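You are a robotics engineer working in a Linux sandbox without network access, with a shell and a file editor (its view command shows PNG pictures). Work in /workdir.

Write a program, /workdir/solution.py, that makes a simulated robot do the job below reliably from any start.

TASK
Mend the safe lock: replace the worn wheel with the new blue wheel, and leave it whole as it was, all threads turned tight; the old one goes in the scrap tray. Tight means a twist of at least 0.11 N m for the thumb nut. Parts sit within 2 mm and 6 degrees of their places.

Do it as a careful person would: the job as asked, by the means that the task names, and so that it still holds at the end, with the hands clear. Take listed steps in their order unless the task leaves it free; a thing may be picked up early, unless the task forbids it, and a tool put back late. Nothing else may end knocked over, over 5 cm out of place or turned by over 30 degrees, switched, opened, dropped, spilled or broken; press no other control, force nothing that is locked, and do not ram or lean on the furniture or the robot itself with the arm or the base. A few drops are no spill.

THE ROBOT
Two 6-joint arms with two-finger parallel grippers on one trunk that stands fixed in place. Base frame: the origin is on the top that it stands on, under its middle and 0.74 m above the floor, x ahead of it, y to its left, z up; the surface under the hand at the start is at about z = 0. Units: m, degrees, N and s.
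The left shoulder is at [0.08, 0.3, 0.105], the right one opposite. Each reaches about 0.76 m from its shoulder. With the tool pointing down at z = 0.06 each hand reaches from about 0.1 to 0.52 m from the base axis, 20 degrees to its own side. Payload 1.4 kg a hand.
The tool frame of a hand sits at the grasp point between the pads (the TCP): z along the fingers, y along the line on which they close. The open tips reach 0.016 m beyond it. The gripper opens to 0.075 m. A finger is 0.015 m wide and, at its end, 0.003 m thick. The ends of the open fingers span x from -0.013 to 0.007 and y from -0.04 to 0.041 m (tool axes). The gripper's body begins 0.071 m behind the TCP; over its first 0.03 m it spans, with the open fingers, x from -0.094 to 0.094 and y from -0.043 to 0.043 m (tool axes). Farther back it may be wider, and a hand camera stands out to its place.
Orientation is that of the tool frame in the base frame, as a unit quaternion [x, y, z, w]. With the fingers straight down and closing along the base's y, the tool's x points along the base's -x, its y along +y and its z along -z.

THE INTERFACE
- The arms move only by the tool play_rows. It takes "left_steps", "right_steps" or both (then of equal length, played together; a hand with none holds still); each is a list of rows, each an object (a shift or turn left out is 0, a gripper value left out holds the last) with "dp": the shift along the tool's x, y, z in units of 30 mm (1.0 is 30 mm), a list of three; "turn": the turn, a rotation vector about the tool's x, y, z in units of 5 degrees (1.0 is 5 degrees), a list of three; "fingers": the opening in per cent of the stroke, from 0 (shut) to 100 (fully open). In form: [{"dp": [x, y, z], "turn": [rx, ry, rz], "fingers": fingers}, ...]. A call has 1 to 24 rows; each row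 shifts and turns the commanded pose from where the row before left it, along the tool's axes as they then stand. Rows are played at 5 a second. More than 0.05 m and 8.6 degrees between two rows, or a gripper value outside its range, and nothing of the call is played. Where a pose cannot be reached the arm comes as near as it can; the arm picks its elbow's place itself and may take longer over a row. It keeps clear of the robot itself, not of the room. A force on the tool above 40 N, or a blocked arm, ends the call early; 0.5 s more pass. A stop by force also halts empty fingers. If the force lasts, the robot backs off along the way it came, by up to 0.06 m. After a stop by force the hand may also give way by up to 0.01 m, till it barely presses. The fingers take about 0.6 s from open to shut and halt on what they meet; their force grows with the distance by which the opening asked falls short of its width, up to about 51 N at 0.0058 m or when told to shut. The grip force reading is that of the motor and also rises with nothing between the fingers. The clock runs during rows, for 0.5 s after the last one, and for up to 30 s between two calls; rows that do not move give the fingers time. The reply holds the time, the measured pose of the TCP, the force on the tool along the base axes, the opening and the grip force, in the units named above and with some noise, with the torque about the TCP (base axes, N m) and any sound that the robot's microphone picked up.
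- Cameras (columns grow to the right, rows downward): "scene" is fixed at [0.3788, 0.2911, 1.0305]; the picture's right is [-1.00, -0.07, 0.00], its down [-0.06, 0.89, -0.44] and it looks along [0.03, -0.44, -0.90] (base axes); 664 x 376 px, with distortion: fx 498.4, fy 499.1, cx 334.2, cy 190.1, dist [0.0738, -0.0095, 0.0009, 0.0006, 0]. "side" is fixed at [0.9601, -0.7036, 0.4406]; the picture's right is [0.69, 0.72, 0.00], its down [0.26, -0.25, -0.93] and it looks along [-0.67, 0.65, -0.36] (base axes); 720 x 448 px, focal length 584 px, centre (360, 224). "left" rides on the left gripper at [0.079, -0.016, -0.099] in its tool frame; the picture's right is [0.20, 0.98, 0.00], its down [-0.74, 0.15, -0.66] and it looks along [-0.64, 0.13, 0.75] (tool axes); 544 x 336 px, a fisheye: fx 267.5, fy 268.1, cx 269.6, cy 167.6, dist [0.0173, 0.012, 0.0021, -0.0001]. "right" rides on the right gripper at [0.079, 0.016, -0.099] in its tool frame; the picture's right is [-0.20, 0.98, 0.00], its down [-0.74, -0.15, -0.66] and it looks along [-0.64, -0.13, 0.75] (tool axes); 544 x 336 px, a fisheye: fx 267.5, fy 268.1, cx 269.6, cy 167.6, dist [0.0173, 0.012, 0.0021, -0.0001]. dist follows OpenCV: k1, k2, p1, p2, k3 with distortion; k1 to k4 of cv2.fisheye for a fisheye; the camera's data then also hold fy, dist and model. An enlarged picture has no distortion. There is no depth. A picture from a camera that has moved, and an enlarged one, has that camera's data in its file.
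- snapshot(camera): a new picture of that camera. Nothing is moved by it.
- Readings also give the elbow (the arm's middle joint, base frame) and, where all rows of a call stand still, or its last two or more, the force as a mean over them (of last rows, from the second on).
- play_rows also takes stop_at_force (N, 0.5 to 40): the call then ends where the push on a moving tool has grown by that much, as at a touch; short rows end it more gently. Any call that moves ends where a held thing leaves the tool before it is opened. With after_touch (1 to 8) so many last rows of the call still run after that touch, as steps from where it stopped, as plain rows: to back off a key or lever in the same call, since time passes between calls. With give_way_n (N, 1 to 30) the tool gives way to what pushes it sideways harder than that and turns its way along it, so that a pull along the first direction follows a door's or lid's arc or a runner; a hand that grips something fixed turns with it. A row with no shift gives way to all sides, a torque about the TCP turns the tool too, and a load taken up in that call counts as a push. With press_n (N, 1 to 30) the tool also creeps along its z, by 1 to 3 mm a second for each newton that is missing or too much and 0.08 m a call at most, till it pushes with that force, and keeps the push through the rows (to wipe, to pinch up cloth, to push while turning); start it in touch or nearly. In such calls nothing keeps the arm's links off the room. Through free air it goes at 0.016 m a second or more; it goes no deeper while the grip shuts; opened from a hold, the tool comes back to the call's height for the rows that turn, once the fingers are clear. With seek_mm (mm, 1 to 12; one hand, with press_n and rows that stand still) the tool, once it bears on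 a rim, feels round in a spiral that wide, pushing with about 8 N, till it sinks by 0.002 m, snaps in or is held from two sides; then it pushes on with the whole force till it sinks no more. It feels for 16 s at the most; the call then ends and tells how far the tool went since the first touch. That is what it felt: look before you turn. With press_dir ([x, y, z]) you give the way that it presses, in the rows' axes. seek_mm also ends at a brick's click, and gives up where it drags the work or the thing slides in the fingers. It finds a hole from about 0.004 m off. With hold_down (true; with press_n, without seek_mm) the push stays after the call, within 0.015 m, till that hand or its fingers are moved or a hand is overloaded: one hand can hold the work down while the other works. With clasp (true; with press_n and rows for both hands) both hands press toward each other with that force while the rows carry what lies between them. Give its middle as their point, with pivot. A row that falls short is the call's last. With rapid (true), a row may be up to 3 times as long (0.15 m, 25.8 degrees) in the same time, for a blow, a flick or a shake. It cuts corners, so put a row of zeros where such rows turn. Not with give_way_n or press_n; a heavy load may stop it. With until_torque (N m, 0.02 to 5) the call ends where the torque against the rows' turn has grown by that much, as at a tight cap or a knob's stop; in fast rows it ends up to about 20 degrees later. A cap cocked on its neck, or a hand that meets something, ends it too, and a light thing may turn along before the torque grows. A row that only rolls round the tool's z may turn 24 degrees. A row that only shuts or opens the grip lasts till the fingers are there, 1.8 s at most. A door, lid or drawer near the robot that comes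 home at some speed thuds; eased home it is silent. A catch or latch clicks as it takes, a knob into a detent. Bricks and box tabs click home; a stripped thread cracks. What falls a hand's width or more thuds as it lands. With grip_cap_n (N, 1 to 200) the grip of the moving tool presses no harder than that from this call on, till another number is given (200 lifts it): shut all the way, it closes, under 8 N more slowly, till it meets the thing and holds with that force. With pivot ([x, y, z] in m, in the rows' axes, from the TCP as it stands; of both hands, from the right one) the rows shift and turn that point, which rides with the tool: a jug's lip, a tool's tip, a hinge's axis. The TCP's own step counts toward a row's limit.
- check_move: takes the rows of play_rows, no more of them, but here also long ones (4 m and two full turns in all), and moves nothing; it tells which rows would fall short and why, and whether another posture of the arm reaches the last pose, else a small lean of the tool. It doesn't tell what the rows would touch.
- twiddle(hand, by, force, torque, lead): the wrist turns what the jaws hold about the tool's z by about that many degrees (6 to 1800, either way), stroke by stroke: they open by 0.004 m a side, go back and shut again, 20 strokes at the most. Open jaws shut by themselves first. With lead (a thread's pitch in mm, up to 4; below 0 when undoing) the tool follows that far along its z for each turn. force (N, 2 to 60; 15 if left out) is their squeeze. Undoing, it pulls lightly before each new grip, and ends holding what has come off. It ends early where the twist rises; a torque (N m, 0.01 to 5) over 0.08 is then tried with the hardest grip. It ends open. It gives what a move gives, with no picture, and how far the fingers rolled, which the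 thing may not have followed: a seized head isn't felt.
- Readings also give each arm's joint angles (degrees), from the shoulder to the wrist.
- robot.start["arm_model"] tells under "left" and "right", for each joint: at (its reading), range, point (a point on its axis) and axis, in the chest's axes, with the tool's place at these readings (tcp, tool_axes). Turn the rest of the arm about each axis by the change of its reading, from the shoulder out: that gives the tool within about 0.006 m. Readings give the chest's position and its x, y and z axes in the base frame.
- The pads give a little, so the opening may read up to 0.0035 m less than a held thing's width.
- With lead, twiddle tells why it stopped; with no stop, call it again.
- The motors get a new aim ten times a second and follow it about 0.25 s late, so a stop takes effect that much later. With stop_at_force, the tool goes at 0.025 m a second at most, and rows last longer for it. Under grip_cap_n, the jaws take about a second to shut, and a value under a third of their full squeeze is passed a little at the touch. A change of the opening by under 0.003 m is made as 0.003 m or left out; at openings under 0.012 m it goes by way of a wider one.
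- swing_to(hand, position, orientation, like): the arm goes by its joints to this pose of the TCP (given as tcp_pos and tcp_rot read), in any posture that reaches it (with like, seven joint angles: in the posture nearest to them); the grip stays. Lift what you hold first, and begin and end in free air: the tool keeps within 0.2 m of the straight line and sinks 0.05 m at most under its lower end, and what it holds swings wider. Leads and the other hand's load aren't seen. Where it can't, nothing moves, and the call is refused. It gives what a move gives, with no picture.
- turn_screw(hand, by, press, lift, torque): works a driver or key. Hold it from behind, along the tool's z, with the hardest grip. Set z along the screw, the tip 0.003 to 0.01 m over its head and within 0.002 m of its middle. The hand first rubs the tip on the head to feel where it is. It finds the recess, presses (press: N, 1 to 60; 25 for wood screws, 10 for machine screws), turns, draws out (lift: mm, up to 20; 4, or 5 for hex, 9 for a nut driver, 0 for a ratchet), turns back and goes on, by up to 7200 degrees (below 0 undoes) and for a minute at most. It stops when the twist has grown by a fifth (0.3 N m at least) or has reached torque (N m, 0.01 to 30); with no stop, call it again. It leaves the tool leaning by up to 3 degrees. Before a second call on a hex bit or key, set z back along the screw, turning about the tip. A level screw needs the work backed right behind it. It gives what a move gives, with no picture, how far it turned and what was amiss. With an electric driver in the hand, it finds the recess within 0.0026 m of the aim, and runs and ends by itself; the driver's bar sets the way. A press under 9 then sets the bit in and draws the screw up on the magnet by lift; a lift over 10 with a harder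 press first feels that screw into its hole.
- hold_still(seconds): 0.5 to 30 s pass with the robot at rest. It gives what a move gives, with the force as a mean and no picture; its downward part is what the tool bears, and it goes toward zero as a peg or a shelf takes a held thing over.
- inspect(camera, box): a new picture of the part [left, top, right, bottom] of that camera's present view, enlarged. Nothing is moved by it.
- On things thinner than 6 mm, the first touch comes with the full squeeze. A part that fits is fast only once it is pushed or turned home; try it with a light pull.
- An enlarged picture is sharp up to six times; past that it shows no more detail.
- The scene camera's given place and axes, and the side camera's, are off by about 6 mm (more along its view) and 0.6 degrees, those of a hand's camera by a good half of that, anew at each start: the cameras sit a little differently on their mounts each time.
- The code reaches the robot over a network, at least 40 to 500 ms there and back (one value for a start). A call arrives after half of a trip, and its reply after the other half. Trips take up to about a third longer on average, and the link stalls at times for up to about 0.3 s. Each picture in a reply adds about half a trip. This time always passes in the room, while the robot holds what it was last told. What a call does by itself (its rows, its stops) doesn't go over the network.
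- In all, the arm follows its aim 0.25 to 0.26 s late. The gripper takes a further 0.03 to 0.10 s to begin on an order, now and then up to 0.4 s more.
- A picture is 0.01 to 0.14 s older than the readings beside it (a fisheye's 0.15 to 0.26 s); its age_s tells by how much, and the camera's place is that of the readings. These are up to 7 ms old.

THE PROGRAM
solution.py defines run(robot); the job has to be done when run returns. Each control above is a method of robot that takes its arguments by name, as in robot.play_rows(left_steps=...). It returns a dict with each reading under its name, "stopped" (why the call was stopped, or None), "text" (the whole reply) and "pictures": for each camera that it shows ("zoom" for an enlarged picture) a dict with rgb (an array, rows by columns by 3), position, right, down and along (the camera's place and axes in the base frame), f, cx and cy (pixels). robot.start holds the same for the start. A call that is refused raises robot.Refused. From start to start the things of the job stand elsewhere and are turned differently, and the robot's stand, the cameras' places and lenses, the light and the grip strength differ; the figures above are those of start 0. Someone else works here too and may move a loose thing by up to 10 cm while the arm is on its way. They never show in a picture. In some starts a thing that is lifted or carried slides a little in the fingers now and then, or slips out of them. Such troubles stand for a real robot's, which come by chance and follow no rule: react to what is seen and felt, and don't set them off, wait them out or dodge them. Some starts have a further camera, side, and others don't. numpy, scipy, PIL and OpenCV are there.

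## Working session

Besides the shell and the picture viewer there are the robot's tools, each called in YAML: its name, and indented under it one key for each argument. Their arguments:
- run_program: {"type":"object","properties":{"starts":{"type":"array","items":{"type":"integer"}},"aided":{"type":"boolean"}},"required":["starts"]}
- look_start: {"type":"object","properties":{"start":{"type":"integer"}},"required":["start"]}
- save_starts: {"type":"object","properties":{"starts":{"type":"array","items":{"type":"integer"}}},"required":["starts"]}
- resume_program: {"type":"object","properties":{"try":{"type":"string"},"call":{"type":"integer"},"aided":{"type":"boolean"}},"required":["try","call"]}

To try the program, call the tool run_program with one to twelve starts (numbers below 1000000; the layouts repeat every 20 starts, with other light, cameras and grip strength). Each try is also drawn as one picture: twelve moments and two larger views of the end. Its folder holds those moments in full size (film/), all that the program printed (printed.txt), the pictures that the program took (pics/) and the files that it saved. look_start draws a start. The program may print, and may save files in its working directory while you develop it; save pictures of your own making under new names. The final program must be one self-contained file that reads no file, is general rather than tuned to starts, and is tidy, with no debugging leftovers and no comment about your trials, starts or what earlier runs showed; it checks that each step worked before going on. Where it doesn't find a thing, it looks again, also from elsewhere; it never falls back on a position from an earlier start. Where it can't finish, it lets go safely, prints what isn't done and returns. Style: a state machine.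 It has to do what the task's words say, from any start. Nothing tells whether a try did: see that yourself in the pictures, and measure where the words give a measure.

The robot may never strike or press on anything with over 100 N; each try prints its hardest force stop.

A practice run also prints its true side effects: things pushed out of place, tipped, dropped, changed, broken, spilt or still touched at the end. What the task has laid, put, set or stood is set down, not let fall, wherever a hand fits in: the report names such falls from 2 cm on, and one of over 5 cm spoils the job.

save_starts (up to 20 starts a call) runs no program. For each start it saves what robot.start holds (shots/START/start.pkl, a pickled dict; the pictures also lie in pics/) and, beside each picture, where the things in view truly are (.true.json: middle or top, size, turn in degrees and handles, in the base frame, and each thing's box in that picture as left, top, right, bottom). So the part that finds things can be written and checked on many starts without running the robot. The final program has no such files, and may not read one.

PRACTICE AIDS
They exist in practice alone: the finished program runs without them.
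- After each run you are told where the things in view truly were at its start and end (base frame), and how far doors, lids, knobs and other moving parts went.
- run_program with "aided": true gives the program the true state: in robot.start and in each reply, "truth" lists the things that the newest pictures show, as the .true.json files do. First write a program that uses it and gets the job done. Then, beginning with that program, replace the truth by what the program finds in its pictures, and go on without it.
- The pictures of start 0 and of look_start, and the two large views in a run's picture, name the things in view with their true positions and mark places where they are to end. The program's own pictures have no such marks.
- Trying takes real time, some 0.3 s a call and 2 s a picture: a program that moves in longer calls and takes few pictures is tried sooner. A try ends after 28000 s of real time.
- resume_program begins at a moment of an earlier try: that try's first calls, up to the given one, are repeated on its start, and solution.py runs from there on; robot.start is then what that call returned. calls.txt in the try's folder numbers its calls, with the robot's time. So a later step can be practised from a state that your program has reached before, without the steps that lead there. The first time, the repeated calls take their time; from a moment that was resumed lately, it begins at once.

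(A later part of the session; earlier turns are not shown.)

```bash
cd /workdir; head -42 runs/010*/printed.txt | cut -c1-150; wc -l runs/010*/printed.txt
```

```text
True
see 0.94 572 [-4.21 -9.98  0.16 -2.58 -2.28 -2.55]
see 0.9 472 [ 0.83 -0.57  0.72  0.24  0.01 -0.31]
see 0.89 356 [-2.08 -0.14 -0.17 -0.4  -0.02 -0.02]
see 0.92 341 [-0.12  0.22  0.08  0.01  0.04 -0.01]
at nut 28.6 tips [300.09 122.48  56.71] head -125.1 tilt 0.2 w 38.1 F [-1.1, -0.2, 1.4] [0.03, -0.01, 0.02]  
grip 29.8 tips [299.35 123.32  55.58] head -125.1 tilt 0.3 w 23.8 F [-1.4, -0.4, 2.3] [0.03, -0.08, -0.03]  
  turn 30.6 tips [299.21 123.05  55.94] head -123.4 tilt 0.1 w 23.8 F [0.4, 2.1, -2.5] [0.11, 0.27, -0.07]  
  turn 31.4 tips [299.12 123.25  55.6 ] head -121.0 tilt 0.3 w 23.8 F [-2.5, 2.2, -1.3] [-0.06, -0.28, -0.1]  
  turn 32.2 tips [298.94 123.44  55.72] head -119.0 tilt 0.4 w 23.8 F [-3.7, 2.3, -2.5] [-0.09, -0.28, -0.08]  
  turn 33.0 tips [299.03 123.45  55.72] head -117.5 tilt 0.2 w 23.8 F [-2.0, 0.5, -1.0] [0.13, 0.1, -0.02]  
turned 37.9 tips [297.47 120.71  55.36] head 24.8 tilt 0.8 w 23.5 F [2.6, -2.9, -0.7] [-0.1, 0.07, -0.06]  
pull 38.9 tips [296.23 121.44  55.82] head 24.8 tilt 0.9 w 23.5 F [-0.6, -0.2, -8.7] [-0.15, 0.09, -0.05]  
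([0.3, 0.122, 0.058], 60.0, 0)
open 41.0 tips [297.43 120.7   55.27] head 24.9 tilt 0.9 w 37.5 F [0.4, -1.1, 0.2] [0.02, 0.07, -0.05]  
back 46.2 tips [299.11 120.32  57.12] head -125.0 tilt 0.8 w 37.5 F [0.1, 0.5, -0.5] [-0.02, 0.0, 0.0]  
see 0.94 251 [ 0.58  1.06 -0.41 -0.12  0.11  0.64]
nut [ 0.17  0.37 52.79] 0.8849557522123894
grip 47.5 tips [298.29 121.8   56.63] head -124.5 tilt 0.9 w 23.5 F [2.1, -0.5, 0.0] [0.02, 0.1, -0.03]  
turned 52.5 tips [299.65 122.5   56.22] head 24.8 tilt 0.2 w 23.5 F [1.0, -1.0, 0.6] [-0.19, -0.01, -0.04]  
pull 53.5 tips [298.67 122.94  56.52] head 24.8 tilt 0.3 w 23.5 F [-1.7, -1.2, -7.2] [-0.1, -0.02, -0.09]  
([0.3, 0.122, 0.059], -150.0, 0)
open 55.7 tips [299.3  122.29  55.79] head 25.1 tilt 0.3 w 37.5 F [0.3, 0.4, 0.2] [-0.04, 0.04, -0.03]  
back 60.8 tips [299.2  121.59  58.56] head -125.2 tilt 0.5 w 37.5 F [0.9, -0.1, 0.4] [-0.04, 0.02, 0.03]  
see 0.91 241 [ 0.82  1.28 -0.06 -0.01  0.13  0.15]
nut [ 0.15  0.4  53.13] 0.8849557522123894
grip 62.1 tips [299.13 123.15  58.57] head -125.0 tilt 0.4 w 23.5 F [2.9, -1.8, 0.8] [0.14, 0.29, 0.01]  
turned 67.1 tips [300.54 123.4   58.36] head 24.8 tilt 0.4 w 23.5 F [2.2, -0.3, -1.8] [-0.19, -0.05, -0.05]  
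pull 68.3 tips [299.56 123.71  58.3 ] head 24.9 tilt 0.5 w 23.5 F [-1.1, -0.3, -7.2] [-0.16, -0.04, -0.07]  
([0.3, 0.122, 0.059], 1.0, 0)
open 70.5 tips [300.5  123.44  57.94] head 25.0 tilt 0.4 w 37.5 F [-0.1, -0.9, -0.2] [0.0, 0.02, -0.05]  
back 75.5 tips [302.33 122.74  59.3 ] head -125.2 tilt 0.5 w 37.5 F [0.3, 0.1, 0.3] [-0.01, -0.02, 0.0]  
see 0.92 245 [-0.76 -1.07 -0.13  0.09 -0.12 -0.16]
nut [ 0.16  0.4  53.49] 0.9203539823008849
grip 76.8 tips [299.23 123.19  58.48] head -125.4 tilt 0.6 w 23.5 F [2.1, -1.0, -0.2] [0.15, 0.25, 0.01]  
turned 81.8 tips [298.43 121.53  58.25] head 25.1 tilt 0.1 w 23.5 F [2.9, -3.8, 0.4] [0.23, 0.22, -0.08]  
pull 82.9 tips [297.89 122.07  58.28] head 25.1 tilt 0.2 w 23.5 F [-0.9, 0.1, -7.2] [0.13, 0.15, -0.04]  
([0.3, 0.122, 0.059], 152.0, 0)
open 85.0 tips [298.62 121.77  58.01] head 25.2 tilt 0.1 w 38.6 F [-0.7, -0.2, 1.0] [0.01, 0.03, -0.01]  
back 90.1 tips [301.13 121.61  59.44] head -125.2 tilt 0.4 w 38.6 F [1.4, -1.7, 0.8] [0.02, 0.01, 0.01]  
see 0.95 257 [ 0.26 -0.1   0.18  0.04  0.03 -0.21]
nut [ 0.1   0.34 53.7 ] 0.8672566371681416
122 runs/010_start1/printed.txt
```

```bash
cd /workdir && ls && wc -l src/*.py && cat src/a_geometry.py src/c_models.py
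```

```text
D.pkl
__pycache__
build.sh
dbg.py
dev.py
kin.py
lib.py
mont.py
pics
runs
shots
solution.py
src
start0
t1.py
t2.py
t3.py
t4.py
tools.py
v
   80 src/a_geometry.py
  271 src/b_vision.py
    8 src/c_models.py
  244 src/d_arm.py
  603 total
import itertools
from collections import namedtuple

import cv2
import numpy as np
from scipy.spatial import ConvexHull
from scipy.spatial.transform import Rotation

MM = 0.001
DEG = np.pi / 180
UP = np.array([0.0, 0.0, 1.0])
FINGERS_DOWN = np.diag([-1.0, 1.0, -1.0])


class Trouble(Exception):
    """A step did not work out; the text says what is amiss."""


# ---------------------------------------------------------------- geometry

def turn(vector):
    return Rotation.from_rotvec(vector).as_matrix()


def turn_vector(matrix):
    return Rotation.from_matrix(matrix[:3, :3]).as_rotvec()


def frame(position=(0, 0, 0), axes=None):
    pose = np.eye(4)
    pose[:3, 3] = position
    if axes is not None:
        pose[:3, :3] = axes
    return pose


def upright(position, yaw=0.0):
    return frame(position, turn(UP * yaw))


def shifted(pose, shift):
    return frame(shift) @ pose


def inverse(pose):
    return frame(-pose[:3, :3].T @ pose[:3, 3], pose[:3, :3].T)


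def carry(pose, points):
    return np.asarray(points) @ pose[:3, :3].T + pose[:3, 3]


def difference(goal, pose):
    """Shift and turn, in the outer axes, that take pose to goal."""
    return np.r_[goal[:3, 3] - pose[:3, 3], turn_vector(goal[:3, :3] @ pose[:3, :3].T)]


def nudged(pose, step):
    return frame(pose[:3, 3] + step[:3], turn(step[3:]) @ pose[:3, :3])


def yaw_of(pose):
    return np.arctan2(pose[1, 0], pose[0, 0])


def tilt_of(pose):
    return np.arccos(min(1.0, abs(pose[2, 2])))


def wrapped(angle, period=2 * np.pi):
    return (angle + period / 2) % period - period / 2


def length(vector):
    return np.linalg.norm(vector, axis=-1)


def unit(vector):
    return vector / (length(vector)[..., None] + 1e-12)


PLATE = Shape(block(0, 0, (94.85, 47.75), (0, 7.8), GREEN),
              *(disc(x, y, 4.45, (9.3, 9.3), BRIGHT) for x in (-84, 84) for y in (-37, 37)),
              block(52, 0, (20, 11.7), (8, 16.2), BRASS, foot=False))
HOOD = Shape(block(0, 0, (53.9, 28.9), (0, 43.85), DARK, foot=False),
             disc(0, 0, 7, (44.3, 44.3), BRASS), disc(0, 0, 4.9, (44.3, 44.3), opposite(BRASS)))
NUT = Shape(disc(0, 0, 12.5, (4.2, 12.7), BRASS, crease=LIT))
LOCK = PLATE.joined(HOOD, frame((0, 0, 8 * MM))).joined(NUT, frame((42 * MM, 0, 52 * MM))).joined(NUT, frame((-42 * MM, 0, 52 * MM)))
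```

```bash
cd /workdir && cat src/b_vision.py
```

```text
# ---------------------------------------------------------------- shapes

# How a material differs from its surroundings, as weights on relative red, green and blue.
GREEN = (-2.6, 2.0, 0.6)
BRASS = (1.3, 0.3, -1.4)
BLUE = (-1.2, 0.0, 1.2)
RED = (1.6, -1.6, 0.0)
BRIGHT = (0.2, 0.2, 0.5)
DARK = (-0.2, -0.7, 0.0)
LIT = (0.4, 0.4, 0.0)


class Prism:
    """An upright convex body, or with no height a flat mark, and the edges that it shows."""

    def __init__(self, outline, normals, heights, tint, crease=None, foot=True):
        self.outline, self.normals = outline, normals
        self.low, self.high = heights
        self.tint, self.crease, self.foot = tint, crease, foot
        every = max(1, len(outline) // 24)
        sides = np.unique(np.c_[normals, (normals * outline).sum(1)][::every].round(6), axis=0)
        lids = [[0, 0, 1, self.high], [0, 0, -1, -self.low]]
        self.walls = np.r_[np.insert(sides, 2, 0, axis=1), lids] if self.high > self.low else None

    def edges(self, eye):
        facing = ((eye[:2] - self.outline) * self.normals).sum(1) > 0
        normals = np.c_[self.normals, np.zeros(len(facing))]
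        tangents = np.cross(UP, normals)
        top = np.c_[self.outline, np.full(len(facing), self.high)]
        if self.high == self.low:
            return [(top, tangents, -normals, self.tint)]
        found = [(top[~facing], tangents[~facing], -normals[~facing], self.tint)]
        if self.crease:
            found.append((top[facing], tangents[facing], -normals[facing], self.crease))
        if self.foot:
            found.append((top[facing] - UP * (self.high - self.low), tangents[facing], UP, self.tint))
        levels = np.arange(self.low + 1.2 * MM, self.high - 0.8 * MM, 2 * MM)
        for i in np.flatnonzero(facing != np.roll(facing, 1)):
            pair = self.normals[[i - 1, i]]
            corner = np.linalg.solve(pair, (pair * self.outline[[i - 1, i]]).sum(1))
            found.append((np.c_[np.tile(corner, (len(levels), 1)), levels], UP,
                          -normals[i] - normals[i - 1], self.tint))
        return found


def disc(x, y, radius, heights, tint, **options):
    """A cylinder; all measures in mm."""
    angles = np.linspace(0, 2 * np.pi, 24 * int(np.clip(radius / 4, 1, 3)), endpoint=False)
    normals = np.c_[np.cos(angles), np.sin(angles)]
    return Prism((normals * radius + (x, y)) * MM, normals, np.multiply(heights, MM), tint, **options)


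def block(x, y, half, heights, tint, **options):
    """A box with the given half length and half width; all measures in mm."""
    outline, normals = [], []
    for nx, ny in (1, 0), (0, 1), (-1, 0), (0, -1):
        reach = half[abs(nx)] - 2
        for along in np.linspace(-reach, reach, int(reach / 1.5) + 2):
            outline.append((x + nx * half[0] - ny * along, y + ny * half[1] + nx * along))
            normals.append((nx, ny))
    return Prism(np.array(outline) * MM, np.array(normals, float), np.multiply(heights, MM), tint, **options)


class Wedge:
    """A convex body given by its corners; it only blocks the sight."""

    def __init__(self, corners):
        self.walls = np.unique(ConvexHull(np.multiply(corners, MM)).equations.round(6), axis=0) * (1, 1, 1, -1)

    def edges(self, eye):
        return []


class Line:
    """A straight edge that shows from where the camera sits; measures in mm."""

    walls = None

    def __init__(self, start, end, inward, count, tint):
        self.row = np.linspace(start, end, count) * MM, unit(np.subtract(end, start)), np.array(inward), tint

    def edges(self, eye):
        return [self.row]


def opposite(tint):
    return tuple(-weight for weight in tint)


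def hidden(points, eye, walls, margin):
    """Which of the points lie behind the convex body with these walls."""
    gap = walls[:, 3] + margin - points @ walls[:, :3].T
    rate = (eye - points) @ walls[:, :3].T
    hit = gap / np.where(abs(rate) < 1e-9, 1e-9, rate)
    enter = np.where(rate <= -1e-9, hit, 0).max(1)
    leave = np.where(rate > -1e-9, hit, 1).min(1)
    return np.maximum(enter, 0) < leave


class Shape:
    """Prisms, each with its place in the shape's own frame."""

    def __init__(self, *prisms):
        self.pieces = [(np.eye(4), prism) for prism in prisms]

    def joined(self, other, place):
        both = Shape()
        both.pieces = self.pieces + [(place @ at, prism) for at, prism in other.pieces]
        return both

    def hides(self, points, eye, margin):
        covered = np.zeros(len(points), bool)
        for at, prism in self.pieces:
            if prism.walls is not None:
                back = inverse(at)
                covered |= hidden(carry(back, points), carry(back, eye), prism.walls, margin)
        return covered

    def edges(self, eye):
        rows = []
        for at, prism in self.pieces:
            for points, tangents, inward, tint in prism.edges(carry(inverse(at), eye)):
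                if tint and len(points):
                    columns = carry(at, points), tangents @ at[:3, :3].T, inward @ at[:3, :3].T, tint
                    rows.append(np.hstack([np.broadcast_to(column, points.shape) for column in columns]))
        rows = np.vstack(rows)
        return rows[~self.hides(rows[:, :3], eye, -0.25 * MM)]


# ---------------------------------------------------------------- pictures

Match = namedtuple("Match", "pose share count spread")


class View:
    """An undistorted picture, where it was taken from, and what blocks its sight."""

    def __init__(self, picture, pose=None, blockers=()):
        self.image = picture["rgb"].astype(np.float32)
        self.f = picture["f"]
        self.centre = np.array([picture["cx"], picture["cy"]]) - 0.5
        self.size = np.array(self.image.shape[1::-1])
        self.pose = camera_pose(picture) if pose is None else pose
        self.blockers = list(blockers)

    def project(self, points):
        local = carry(inverse(self.pose), points)
        return local[..., :2] / np.maximum(local[..., 2:], 1e-3) * self.f + self.centre

    def on_level(self, pixels, height):
        """Where the rays through these pixels meet a level plane."""
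        flat = (np.asarray(pixels, float) - self.centre) / self.f
        rays = np.insert(flat, 2, 1, axis=-1) @ self.pose[:3, :3].T
        return self.pose[:3, 3] + rays * (height - self.pose[2, 3]) / np.minimum(rays[..., 2:], -1e-3)

    def inside(self, pixels, border=3):
        return ((pixels > border) & (pixels < self.size - 1 - border)).all(-1)

    def blocked(self, points, margin=1.2 * MM):
        covered = np.zeros(len(points), bool)
        for shape, pose in self.blockers:
            back = inverse(pose)
            covered |= shape.hides(carry(back, points), carry(back, self.pose[:3, 3]), margin)
        return covered

    def pixels_per_metre(self, pose):
        return self.f / max(carry(inverse(self.pose), pose[:3, 3])[2], 0.05)

    def sample(self, pixels, image=None):
        pixels = pixels.astype(np.float32)
        return cv2.remap(self.image if image is None else image, pixels[..., 0], pixels[..., 1],
                         cv2.INTER_LINEAR, borderMode=cv2.BORDER_REPLICATE)

    def outline(self, shape, pose, clipped=True):
        """The shape's edges in sight: points, their pixels, normals into the shape, and tints."""
        rows = shape.edges(carry(inverse(pose), self.pose[:3, 3]))
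        points = carry(pose, rows[:, :3])
        pixels = self.project(points)
        along, inward = (self.project(points + 1e-4 * rows[:, k:k + 3] @ pose[:3, :3].T) - pixels for k in (3, 6))
        normals = unit(along)[:, ::-1] * (1, -1)
        normals *= np.where((normals * inward).sum(1) < 0, -1, 1)[:, None]
        keep = self.inside(pixels) & ~self.blocked(points) if clipped else slice(None)
        return rows[keep, :3], pixels[keep], normals[keep], rows[keep, 9:]

    def steps(self, pixels, normals, tints, reach):
        """How far along each normal the best colour step lies, and how strong it is."""
        offsets = np.arange(-reach - 4, reach + 4.01, 0.5)
        line = pixels[:, None] + offsets[None, :, None] * normals[:, None]
        across = (normals[:, ::-1] * (1, -1))[:, None]
        profile = sum(self.sample(line + k * across) for k in (-1.2, 0, 1.2)) / 3
        taps = np.arange(-3, 3.01, 0.5)
        kernel = taps * np.exp(-taps ** 2 / 2)
        windows = np.lib.stride_tricks.sliding_window_view(profile, len(taps), axis=1)
        change = windows @ (kernel / kernel[taps > 0].sum())
        offsets = offsets[6:-6]
        tinted = (change / (windows.mean(-1) + 8) * tints[:, None]).sum(-1)
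        crisp = length(change)
        peak = (crisp[:, 1:-1] >= crisp[:, :-2]) & (crisp[:, 1:-1] > crisp[:, 2:])
        merit = np.clip(tinted[:, 1:-1], 0, 0.45) * np.exp(-(offsets[1:-1] / reach) ** 2) * peak
        rows, best = np.arange(len(pixels)), merit.argmax(1) + 1
        before, at, after = (crisp[rows, best + k] for k in (-1, 0, 1))
        fine = 0.25 * (before - after) / np.minimum(before - 2 * at + after, -1e-6)
        return offsets[best] + np.clip(fine, -0.25, 0.25), tinted[rows, best] * (merit.max(1) > 0)


def camera_pose(picture):
    axes = np.array([picture[name] for name in ("right", "down", "along")], float).T
    return frame(picture["position"], Rotation.from_matrix(axes).as_matrix())


def fit(shape, guess, views, slack, reach=4 * MM):
    """Move the shape till its edges lie on the pictures' edges.

    slack holds how far the guess may be off along and about its own axes, in mm and degrees.
    """
    trust = np.diag(1 / (np.array(slack) * np.repeat([MM, DEG], 3)) ** 2)
    pose, share, count, normal = guess, 0.0, 0, trust
    for narrowing in 1, 1, 0.6, 0.35, 0.2, 0.1, 0.1:
        slopes, misses, weights, limits = [], [], [], []
        for view in views:
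            points, pixels, normals, tints = view.outline(shape, pose)
            if not len(points):
                continue
            span = max(2.0, round(reach * narrowing * view.pixels_per_metre(pose)))
            miss, strength = view.steps(pixels, normals, tints, span)
            moves = [nudged(np.eye(4), step) for step in np.eye(6) * 1e-5]
            slopes.append(np.stack([((view.project(carry(pose @ move, points)) - pixels) * normals).sum(1)
                                    for move in moves], 1) / 1e-5)
            misses.append(miss)
            weights.append(np.clip((strength - 0.05) / 0.12, 0, 1))
            limits.append(np.full(len(miss), max(0.6, span / 4)))
        if not slopes:
            return Match(guess, 0.0, 0, np.array(slack, float))
        slope, miss, weight, limit = map(np.concatenate, (slopes, misses, weights, limits))
        drift = inverse(guess) @ pose
        drift = np.r_[drift[:3, 3], turn_vector(drift)]
        step = np.zeros(6)
        for softening in 4, 2, 1, 1, 1:
            robust = weight / (1 + ((miss - slope @ step) / (limit * softening)) ** 2) ** 2 / (limit + 0.4) ** 2
            normal = slope.T @ (slope * robust[:, None]) + trust
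            step = np.linalg.solve(normal, slope.T @ (robust * miss) - trust @ drift)
        pose = pose @ nudged(np.eye(4), step)
        count = int(((abs(miss - slope @ step) < 1.3) & (weight > 0.3)).sum())
        share = count / len(miss)
    return Match(pose, share, count, np.sqrt(np.diag(np.linalg.inv(normal))) / np.repeat([MM, DEG], 3))


def scan(shape, guess, view, span, step, yaws=(0.0,), best=1):
    """Slide the shape over its level round the guess; gives the poses that match the picture best."""
    blur = max(1.0, 0.7 * step * view.pixels_per_metre(guess))
    tones = cv2.GaussianBlur(np.log(view.image + 8), (0, 0), blur)
    gradient = np.stack(np.gradient(tones, axis=(1, 0)), -1) * blur * 2.5
    ticks = np.arange(-span, span + step / 2, step)
    shifts = np.array([(x, y, 0) for x in ticks for y in ticks])
    scores = []
    for yaw in yaws:
        pose = guess @ upright((0, 0, 0), yaw)
        points, _, normals, tints = view.outline(shape, pose, clipped=False)
        chosen = np.unique(np.linspace(0, len(points) - 1, 140).astype(int))
        pixels = view.project(carry(pose, points[chosen])[None] + shifts[:, None])
        column, row = np.moveaxis(np.clip(pixels.round().astype(int), 0, view.size - 1), -1, 0)
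        response = np.einsum("gnca,nc,na->gn", gradient[row, column], tints[chosen], normals[chosen])
        scores.append((np.clip(response / 0.25, -0.5, 1) * view.inside(pixels)).mean(1))
    scores, poses = np.array(scores), []
    for _ in range(best):
        i, j = np.unravel_index(scores.argmax(), scores.shape)
        poses.append(shifted(guess @ upright((0, 0, 0), yaws[i]), shifts[j]))
        scores[:, length(shifts - shifts[j]) < 4 * step] = -1
    return poses
```

```bash
cd /workdir && cat src/d_arm.py && cat dbg.py tools.py mont.py && cat solution.py
```

```text
# ---------------------------------------------------------------- the arm

TIP = 16.2 * MM
FULL_OPENING = 75 * MM
TURNING_JOINTS = [0, 1, 3, 4, 5, 6]
RUN_UP = np.array([0.45, -0.8, -1.0, 1.2, 1.0, 1.0]) * DEG


def finger_bodies(opening):
    sections = (16.2, -5.5, 2.6), (-11, -40, 7.5), (-52, -95, 25)
    return Shape(*(Wedge([(x, side * (opening / 2 / MM + y), z) for z, back, thick in pair
                          for x in (7, back) for y in (0, thick)])
                   for side in (-1, 1) for pair in (sections[:2], sections[1:])))


def finger_outlines(opening):
    lines = (((4.5, 0, 16.24), (-3.5, 0, 16.24), (0, 1, 0), 12), ((-6.7, 0, 14.3), (-21.9, 0.11, -2.84), (0, 1, 0), 24),
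             ((6.37, 3.26, 13), (6.37, 6.66, -7), (0, -1, 0), 30), ((6.4, 1.2, 16), (6.4, 2, 16), (0, 0, -1), 4))
    out = np.array([0, opening / 2 / MM, 0])
    return Shape(*(Line((out + start) * mirror, (out + end) * mirror, np.multiply(inward, mirror), count, opposite(LIT))
                   for mirror in ((1, 1, 1), (1, -1, 1)) for start, end, inward, count in lines))


def box_round(points, camera, lens):
    """The part of a camera's present view that holds these points."""
    local = carry(inverse(camera), points)
    radius = length(local[:, :2])[:, None] + 1e-9
    if lens.get("model") == "fisheye":
        angle = np.arctan2(radius, local[:, 2:])
        spread = angle * (1 + lens["dist"][0] * angle ** 2 + lens["dist"][1] * angle ** 4)
    else:
        spread = radius / np.maximum(local[:, 2:], 0.01)
        spread *= 1 + lens.get("dist", [0])[0] * np.minimum(spread, 1) ** 2
    pixels = local[:, :2] / radius * spread * lens["f"] + (lens["cx"], lens["cy"])
    size = np.array(lens["rgb"].shape[1::-1])
    low = np.clip(pixels.min(0), 0, size - 40)
    return [int(edge) for edge in np.r_[low, np.clip(pixels.max(0), low + 40, size)]]


class Arm:
    """One arm with its hand camera. Poses are true ones: what the pictures have taught is applied to the readings."""

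    def __init__(self, robot, side):
        self.robot, self.side, self.reply = robot, side, robot.start
        model, chest = robot.start["arm_model"][side], np.array(robot.start["chest position"])
        self.rest = np.array(model["at"])[TURNING_JOINTS] * DEG
        self.limits = np.array(model["range"])[TURNING_JOINTS] * DEG + np.array([1, -1]) * DEG
        self.pivots = np.array(model["point"])[TURNING_JOINTS] + chest
        self.axes = unit(np.array(model["axis"])[TURNING_JOINTS])
        self.tool = frame(model["tcp"] + chest, Rotation.from_matrix(np.array(model["tool_axes"]).T).as_matrix())
        self.lens = robot.start["pictures"][side]
        self.read_mount = self.mount = inverse(self.reading()) @ camera_pose(self.lens)
        self.offsets, self.residue = np.zeros(9), np.zeros(6)
        self.doubt = np.diag(np.r_[np.array([0.8, 0.8, 0.8, 2.5, 2.5, 2]) * DEG, np.array([15, 15, 4]) * MM] ** 2)
        self.drag, self.droop = np.array([0.25, 0.45, 0.4, 0.55, 0.6, 0.45]) * DEG, np.zeros(6)
        self.lose_aim()

    # -- readings and kinematics

    def reading(self):
        return frame(self.reply[self.side + "_tcp_pos"], Rotation.from_quat(self.reply[self.side + "_tcp_rot"]).as_matrix())

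    def angles(self):
        return np.array(self.reply[self.side + "_joint angles"])[TURNING_JOINTS] * DEG

    def opening(self):
        return self.reply[self.side + "_gripper_width"]

    def chain(self, angles):
        """The tool's pose as it would be read at these joint angles, and how each joint moves it."""
        pose, pivots, axes = np.eye(4), [], []
        for pivot, axis, swing in zip(self.pivots, self.axes, turn(self.axes * (angles - self.rest)[:, None])):
            pivots.append(carry(pose, pivot))
            axes.append(pose[:3, :3] @ axis)
            pose = pose @ frame(pivot - swing @ pivot, swing)
        pose = pose @ self.tool
        return pose, np.c_[np.cross(axes, pose[:3, 3] - np.array(pivots)), axes].T

    def error_basis(self, angles):
        return np.c_[self.chain(angles)[1], np.eye(6)[:, :3]]

    def corrected(self, reading, angles):
        return nudged(reading, self.error_basis(angles) @ self.offsets + self.residue)

    def pose(self):
        return self.corrected(self.reading(), self.angles())

    def learn(self, believed, true):
        """Take in that the tool, believed to be at one pose, was seen to be at another."""
        basis = self.error_basis(self.angles())
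        surprise = difference(true, believed) + self.residue
        noise = np.diag(np.repeat([1.0 * MM, 0.25 * DEG], 3) ** 2)
        gain = self.doubt @ basis.T @ np.linalg.inv(basis @ self.doubt @ basis.T + noise)
        self.offsets = self.offsets + gain @ surprise
        self.doubt = self.doubt - gain @ basis @ self.doubt
        self.residue = surprise - basis @ gain @ surprise
        self.goal = self.corrected(self.chain(self.posture)[0], self.posture)

    def solve(self, goal, seed=None):
        """Joint angles that bring the tool to the goal; out of reach, the tool leans before it falls short."""
        if seed is None:
            away = goal[:2, 3] - self.pivots[0, :2]
            bearing = np.arctan2(away[1], away[0])
            seed = np.array([bearing, 25 * DEG, 80 * DEG, 75 * DEG, 90 * DEG, wrapped(heading(goal) - bearing)])
            seed[[0, 5]] *= np.sign(self.axes[[0, 5], 2])
        angles, weights = np.clip(seed, *self.limits.T), np.repeat([1, 0.02], 3)
        for _ in range(60):
            pose, slopes = self.chain(angles)
            miss = difference(goal, nudged(pose, np.c_[slopes, np.eye(6)[:, :3]] @ self.offsets + self.residue))
            free = np.ones(6, bool)
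            for _ in range(2):
                weighted = slopes * weights[:, None] * free
                step = np.linalg.solve(weighted.T @ weighted + 1e-6 * np.eye(6), weighted.T @ (miss * weights))
                free &= abs(np.clip(angles + step, *self.limits.T) - angles) > 1e-9
            angles = np.clip(angles + step * min(1, 0.25 / (abs(step).max() + 1e-9)), *self.limits.T)
            if abs(step).max() < 1e-4:
                break
        return angles, miss

    def margin(self, goal):
        """The least room, as an angle, that any joint has left at the goal; below 0 if it is out of reach."""
        angles, miss = self.solve(goal)
        short = length(miss[:3]) / 0.05 + length(miss[3:])
        return -short if short > 0.1 * DEG else abs(angles[:, None] - self.limits).min()

    # -- motion

    def play(self, aims, opening=None, **options):
        """Command the tool through these poses, one a row."""
        for first in range(0, len(aims), 24):
            rows = []
            for aim in aims[first:first + 24]:
                step = inverse(self.aim) @ aim
                rows.append({"dp": (step[:3, 3] / 0.03).tolist(), "turn": (turn_vector(step) / (5 * DEG)).tolist()})
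                if opening is not None:
                    rows[-1]["fingers"] = float(np.clip(opening / FULL_OPENING * 100, 0, 100))
                self.aim = aim
            self.reply = self.robot.play_rows(**{self.side + "_steps": rows}, **options)
            if self.reply["stopped"] or options.keys() - {"grip_cap_n"}:
                self.lose_aim()
                return

    def lose_aim(self):
        """After a call that left the command somewhere unknown, go on from where the tool is."""
        self.aim, self.goal, self.aim_known = self.reading(), self.pose(), False
        self.posture, self.running = self.angles(), np.zeros(6)

    def line(self, start, goal, stride, swing=7 * DEG):
        step = difference(goal, start)
        count = int(np.ceil(max(length(step[:3]) / stride, length(step[3:]) / swing, 1e-6)))
        return [nudged(start, step * k / count) for k in range(1, count + 1)]

    def follow(self, postures, **options):
        """Run through joint postures, leading each joint by what its friction holds it back."""
        aims = [self.aim]
        for angles in postures:
            self.running = np.clip(self.running + (angles - self.posture) / (0.15 * DEG), -1, 1)
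            self.posture = angles
            led = np.clip(angles + self.running * self.drag + self.droop, *self.limits.T)
            aims += self.line(aims[-1], self.chain(led)[0], 48 * MM, 8.5 * DEG)
        self.play(aims[1:], **options)

    def move(self, *goals, stride=25 * MM, swing=6.5 * DEG, **options):
        """Go in straight lines through the goals."""
        postures = [self.posture]
        for goal in goals:
            for pose in self.line(self.goal, goal, stride, swing):
                postures.append(self.solve(pose, postures[-1])[0])
            self.goal = goal
        self.follow(postures[1:], **options)

    def shift(self, vector, stride=4 * MM, **options):
        self.move(shifted(self.goal, vector), stride=stride, **options)

    def joint_miss(self):
        """How far each joint is short of the posture that it was sent to."""
        wanted, slopes = self.chain(self.posture)
        return np.linalg.lstsq(slopes, difference(wanted, self.reading()), rcond=1e-2)[0]

    def ease_to(self, goal, run_up=RUN_UP):
        """Come down on the goal with every joint running one way, so that its friction acts alike each time."""
        angles, self.goal = self.solve(goal, self.posture)[0], goal
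        self.follow([angles + run_up * share for share in (1, 1, 0.66, 0.33, 0, 0)])

    def find_friction(self):
        """Approach the present pose from two sides to learn how far the joints trail and droop."""
        misses = []
        for way in (-1, 1) * 2:
            self.ease_to(self.goal, 1.6 * way * RUN_UP)
            misses.append(self.joint_miss())
        trail = (misses[0] + misses[2] - misses[1] - misses[3]) / 4 * np.sign(RUN_UP)
        self.drag = np.clip(self.drag + trail, 0.1 * DEG, 1.5 * DEG)
        self.droop = self.droop + np.mean(misses, 0)
        self.aim_known = True

    def settle(self, goal, across=0.8 * MM, along=1.0 * MM, tries=6):
        """Ease to the goal, in free air, till the readings show the tool there."""
        for attempt in range(tries):
            self.ease_to(goal)
            self.droop = self.droop + self.joint_miss() * (0.4 if self.aim_known else 0.9)
            self.aim_known = True
            miss = difference(self.pose(), goal) / (1 + 0.15 * attempt)
            if length(miss[:2]) < across and abs(miss[2]) < along:
                break
        return difference(self.pose(), goal)

    def grip(self, opening):
        self.play([self.aim], opening)

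    # -- sight

    def look(self, points):
        """An enlarged picture of these points from the hand camera, and the tool's pose at it."""
        box = box_round(points, self.pose() @ self.mount, self.lens)
        picture = self.robot.inspect(camera=self.side, box=box)["pictures"]["zoom"]
        tool = self.corrected(camera_pose(picture) @ inverse(self.read_mount), self.angles())
        return View(picture, tool @ self.mount, [(finger_bodies(self.opening()), tool)]), tool

    def find_mount(self):
        """Learn from the open fingertips how the camera sits on the hand."""
        self.reply = self.robot.hold_still(seconds=0.5)
        corners = [(x, y * 52 * MM, z) for x, z in ((10 * MM, 25 * MM), (-15 * MM, -5 * MM)) for y in (-1, 1)]
        box = box_round(np.array(corners), self.mount, self.lens)
        picture = self.robot.inspect(camera=self.side, box=box)["pictures"]["zoom"]
        self.read_mount = inverse(self.reading()) @ camera_pose(picture)
        view, tips = View(picture, self.read_mount), finger_outlines(self.opening())
        guess = scan(tips, np.eye(4), view, 14 * MM, 0.8 * MM)[0]
        match = fit(tips, guess, [view], (4, 4, 4, 0.15, 0.15, 0.15), 2.5 * MM)
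        if match.share > 0.85:
            self.mount = inverse(match.pose) @ self.read_mount
        return match.share > 0.85


def heading(tool):
    """The way that the hand camera looks, seen from above."""
    return np.arctan2(-tool[0, 1], tool[1, 1])


def tool_at(tips, yaw, lean=0.0):
    """The tool's pose with the fingertips' middle at this point, leaning about the line on which they close."""
    axes = turn(UP * yaw) @ turn((0, -lean, 0)) @ FINGERS_DOWN
    return frame(tips - axes[:, 2] * TIP, axes)

import sys; sys.path.insert(0,'/workdir')
from tools import *
import lib
LOG=[]
def keep(tag,**k): LOG.append(dict(tag=tag,**k)); pickle.dump(LOG,open('log.pkl','wb'))
def truth(robot,cam='scene'):
    return {t['name']+str(i):(t.get('centre'),t.get('yaw'),t.get('tilt')) for i,t in enumerate(robot.snapshot(camera=cam)['truth']) if not any(w in t['name'] for w in('box','leaflet','scrap'))}
def brief(a,tag):
    r=a.reply; extra={k:v for k,v in r.items() if not k.startswith(('right','left','chest')) and k not in('pictures','text','t','truth','stopped')}
    P=a.pose(); print(tag,r['t'],'tips',carry(P,(0,0,TIP))/MM,'head',round(heading(P)/DEG,1),'tilt',round(tilt_of(P)/DEG,1),'w',round(a.opening()/MM,1),'F',r[a.side+'_force'],r[a.side+'_moment'],r['stopped'] or '',extra or '')
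def setup(robot,L,side='left',state=None):
    a=Arm(robot,side)
    corners=carry(L,np.array([(x,y,0) for x in(-.1,.1) for y in(-.06,.06)]+[(0.06,0,.07)]))
    def see(shape=LOCK,first=False,tag='see'):
        v,T=a.look(corners)
        g=scan(shape,L,v,0.03,0.002,np.arange(-6,7,3)*DEG)[0] if first else L
        m=fit(shape,g,[v],(20,20,20,6,6,6),6*MM if first else 4*MM)
        true=L@inverse(m.pose)@T; print(tag,round(m.share,2),m.count,six(difference(true,T)))
        a.learn(T,true); v.pose=true@a.mount; v.blockers=[(finger_bodies(a.opening()),true)]; keep(tag,view=v,tool=true,L=L); return v
    if state:
        a.__dict__.update(pickle.load(open(state,'rb'))); a.reply=robot.start
    return a,see
def stash(a): pickle.dump({k:v for k,v in a.__dict__.items() if k not in('robot','reply')},open('arm.pkl','wb'))
import pickle,glob,json
from lib import *
from mont import mont
np.set_printoptions(suppress=True,linewidth=170,precision=2)
def load(n,s='*'): return pickle.load(open(sorted(glob.glob(f'/workdir/runs/{n:03d}_start{s}'))[0]+'/log.pkl','rb'))
def readpose(r,h): return frame(r[h+'_tcp_pos'],Rotation.from_quat(r[h+'_tcp_rot']).as_matrix())
def draw(view,*items,scale=1):
    im=cv2.resize(view.image.clip(0,255).astype(np.uint8),None,fx=scale,fy=scale,interpolation=cv2.INTER_CUBIC)
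    for shape,pose in items:
        pts,pix,n,t=view.outline(shape,pose)
        if not len(pts): continue
        m,s=view.steps(pix,n,t,2.0)
        for p,mm,ss in zip(pix,m,s):
            c=(0,255,0) if ss>.085 and abs(mm)<1.3 else (255,0,255)
            cv2.circle(im,tuple(np.round(((p+.5)*scale-.5)*16).astype(int)),14,c,-1,cv2.LINE_AA,4)
    return im
def six(d): return np.r_[d[:3]/MM,d[3:]/DEG]
def bundle(shape,obs,names=None,fixed=(),reach=3.0):
    """obs: list of (view,pose). Linear BA of per-prism dx,dy,dtop,dlow,growx,growy (mm). fixed: (prism,param) pairs"""
    K=len(shape.pieces); H=np.eye(6*K)*0.05; b=np.zeros(6*K); N=np.zeros(K)
    for i,j in fixed: H[6*i+j,6*i+j]+=1e8
    data=[]
    for view,pose in obs:
        pts,pix,n,t=view.outline(shape,pose); m,s=view.steps(pix,n,t,reach); w=np.clip((s-.05)/.12,0,1)
        g=np.stack([((view.project(carry(pose,pts+1e-5*e))-pix)*n).sum(1) for e in np.eye(3)],1)/1e-5*MM
        Jp=np.c_[g,np.cross(pts*10,g)]; J=np.zeros((len(pts),6*K)); best=np.full(len(pts),1e9)
        for k,(at,pr) in enumerate(shape.pieces):
            l=carry(inverse(at),pts); d=length(l[:,None,:2]-pr.outline[None]); j=d.argmin(1)
            dd=d.min(1)+10*np.maximum(0,np.maximum(l[:,2]-pr.high,pr.low-l[:,2])); sel=(dd<best)&(dd<0.004); best[sel]=dd[sel]
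            gl=g@at[:3,:3]; nn=pr.normals[j]; box=len(np.unique(pr.normals,axis=0))==4
            row=np.c_[gl[:,0],gl[:,1],gl[:,2]*(abs(l[:,2]-pr.high)<1e-6),gl[:,2]*(abs(l[:,2]-pr.low)<1e-6)*(pr.high>pr.low),
                      gl[:,0]*np.sign(l[:,0]-pr.outline[:,0].mean())*(abs(l[:,0]-pr.outline[:,0].mean())>np.ptp(pr.outline[:,0])/2-1e-5) if box else (gl[:,:2]*nn).sum(1), gl[:,1]*np.sign(l[:,1]-pr.outline[:,1].mean())*(abs(l[:,1]-pr.outline[:,1].mean())>np.ptp(pr.outline[:,1])/2-1e-5)*box]
            J[sel]=0; J[sel,6*k:6*k+6]=row[sel]
        data.append([J,Jp,m,w,np.zeros(6)])
    x=np.zeros(6*K)
    for sc in (3,2,1,.7,.6,.6):
        HH=H.copy(); bb=b.copy(); keep=[]
        for J,Jp,m,w,y in data:
            ww=w/(1+((m-J@x-Jp@y)/sc)**2)**2
            A=np.linalg.inv(Jp.T@(Jp*ww[:,None])+1e-4*np.eye(6)); B=J.T@(Jp*ww[:,None])
            HH+=J.T@(J*ww[:,None])-B@A@B.T; bb+=J.T@(ww*m)-B@A@(Jp.T@(ww*m)); keep.append((A,ww))
        x=np.linalg.solve(HH,bb)
        for d,(A,ww) in zip(data,keep): d[4]=A@(d[1].T@(ww*(d[2]-d[0]@x)))
    sd=np.sqrt(np.diag(np.linalg.inv(HH)))
    for k in range(K):
        pr=shape.pieces[k][1]
        print(k,'at',carry(shape.pieces[k][0],np.r_[pr.outline.mean(0),pr.high])*1000,'r',round(np.ptp(pr.outline[:,0])*500,1),' d:',' '.join(f'{nm}={v:+.2f}' for nm,v,s in zip(('x','y','top','low','gx','gy'),x[6*k:],sd[6*k:]) if 1e-3<s<.5))
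import sys,glob
from PIL import Image, ImageDraw
def mont(fs,cols=2,out='v/m.png',scale=1):
    ims=[Image.open(f) if isinstance(f,str) else Image.fromarray(f) for f in fs]
    if scale!=1: ims=[i.resize((int(i.width*scale),int(i.height*scale)),Image.LANCZOS) for i in ims]
    w=max(i.width for i in ims); h=max(i.height for i in ims)
    W=Image.new('RGB',(w*cols,h*((len(ims)+cols-1)//cols)))
    for k,i in enumerate(ims):
        W.paste(i,(w*(k%cols),h*(k//cols)))
        if isinstance(fs[k],str): ImageDraw.Draw(W).text((w*(k%cols)+3,h*(k//cols)+3),fs[k].split('/')[-1],fill=(255,255,0))
    W.save(out)
if __name__=='__main__':
    run=sorted(glob.glob(f'runs/{sys.argv[1]}_*'))[0]; cols=int(sys.argv[2])
    mont([sorted(glob.glob(f'{run}/pics/{int(n):03d}_*.png'))[0] for n in sys.argv[3:]],cols)
import sys; sys.path.insert(0,'/workdir')
from dbg import *
def run(robot):
    L=upright((0.3,0.08,0),-90*DEG); a,see=setup(robot,L)
    g=shifted(a.reading(),(-0.04,0,0)); a.reply=robot.swing_to(hand='left',position=g[:3,3].tolist(),orientation=Rotation.from_matrix(g[:3,:3]).as_quat().tolist()); a.lose_aim(); a.aim=g
    a.move(g); print(a.find_mount())
    a.move(tool_at(carry(L,(-.04,0,.105)),-90*DEG)); see(first=True)
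    a.move(tool_at(carry(L,(-.02,0,.09)),-30*DEG)); a.find_friction(); see()
    nut=carry(L,(-.042,0,0)); y0,y1=-125*DEG,25*DEG
    a.move(tool_at(nut+UP*.08,y0),opening=.038)
    a.settle(tool_at(nut+UP*.070,y0)); see()
    a.settle(tool_at(nut+UP*.056,y0)); see(); brief(a,'at nut')
    z=.056; base=PLATE.joined(HOOD,frame((0,0,.008)))
    for i in range(14):
        a.grip(0); brief(a,'grip')
        if i==0:
            for k in range(4):
                a.move(tool_at(nut+UP*z,y0+(k+1)*2*DEG)); brief(a,'  turn')
        a.move(tool_at(nut+UP*z,y1),swing=7*DEG); brief(a,'turned')
        a.shift(UP*.005); brief(a,'pull'); up=carry(a.pose(),(0,0,TIP))[2]-z
        print([v for k,v in truth(robot,'left').items() if 'nut' in k][0])
        if up>.004: a.shift(UP*.01); brief(a,'pull2'); print(truth(robot,'left')); break
        a.shift(-UP*.005); a.grip(.038); brief(a,'open')
        a.move(tool_at(nut+UP*z,y0),swing=7*DEG); brief(a,'back')
        v=see(base); m=fit(NUT,upright(nut+UP*(z-.004)),[v],(.5,.5,3,.5,.5,.01)); print('nut',(m.pose[:3,3]-nut)/MM,m.share); z=m.pose[2,3]+.004
    stash(a)
```

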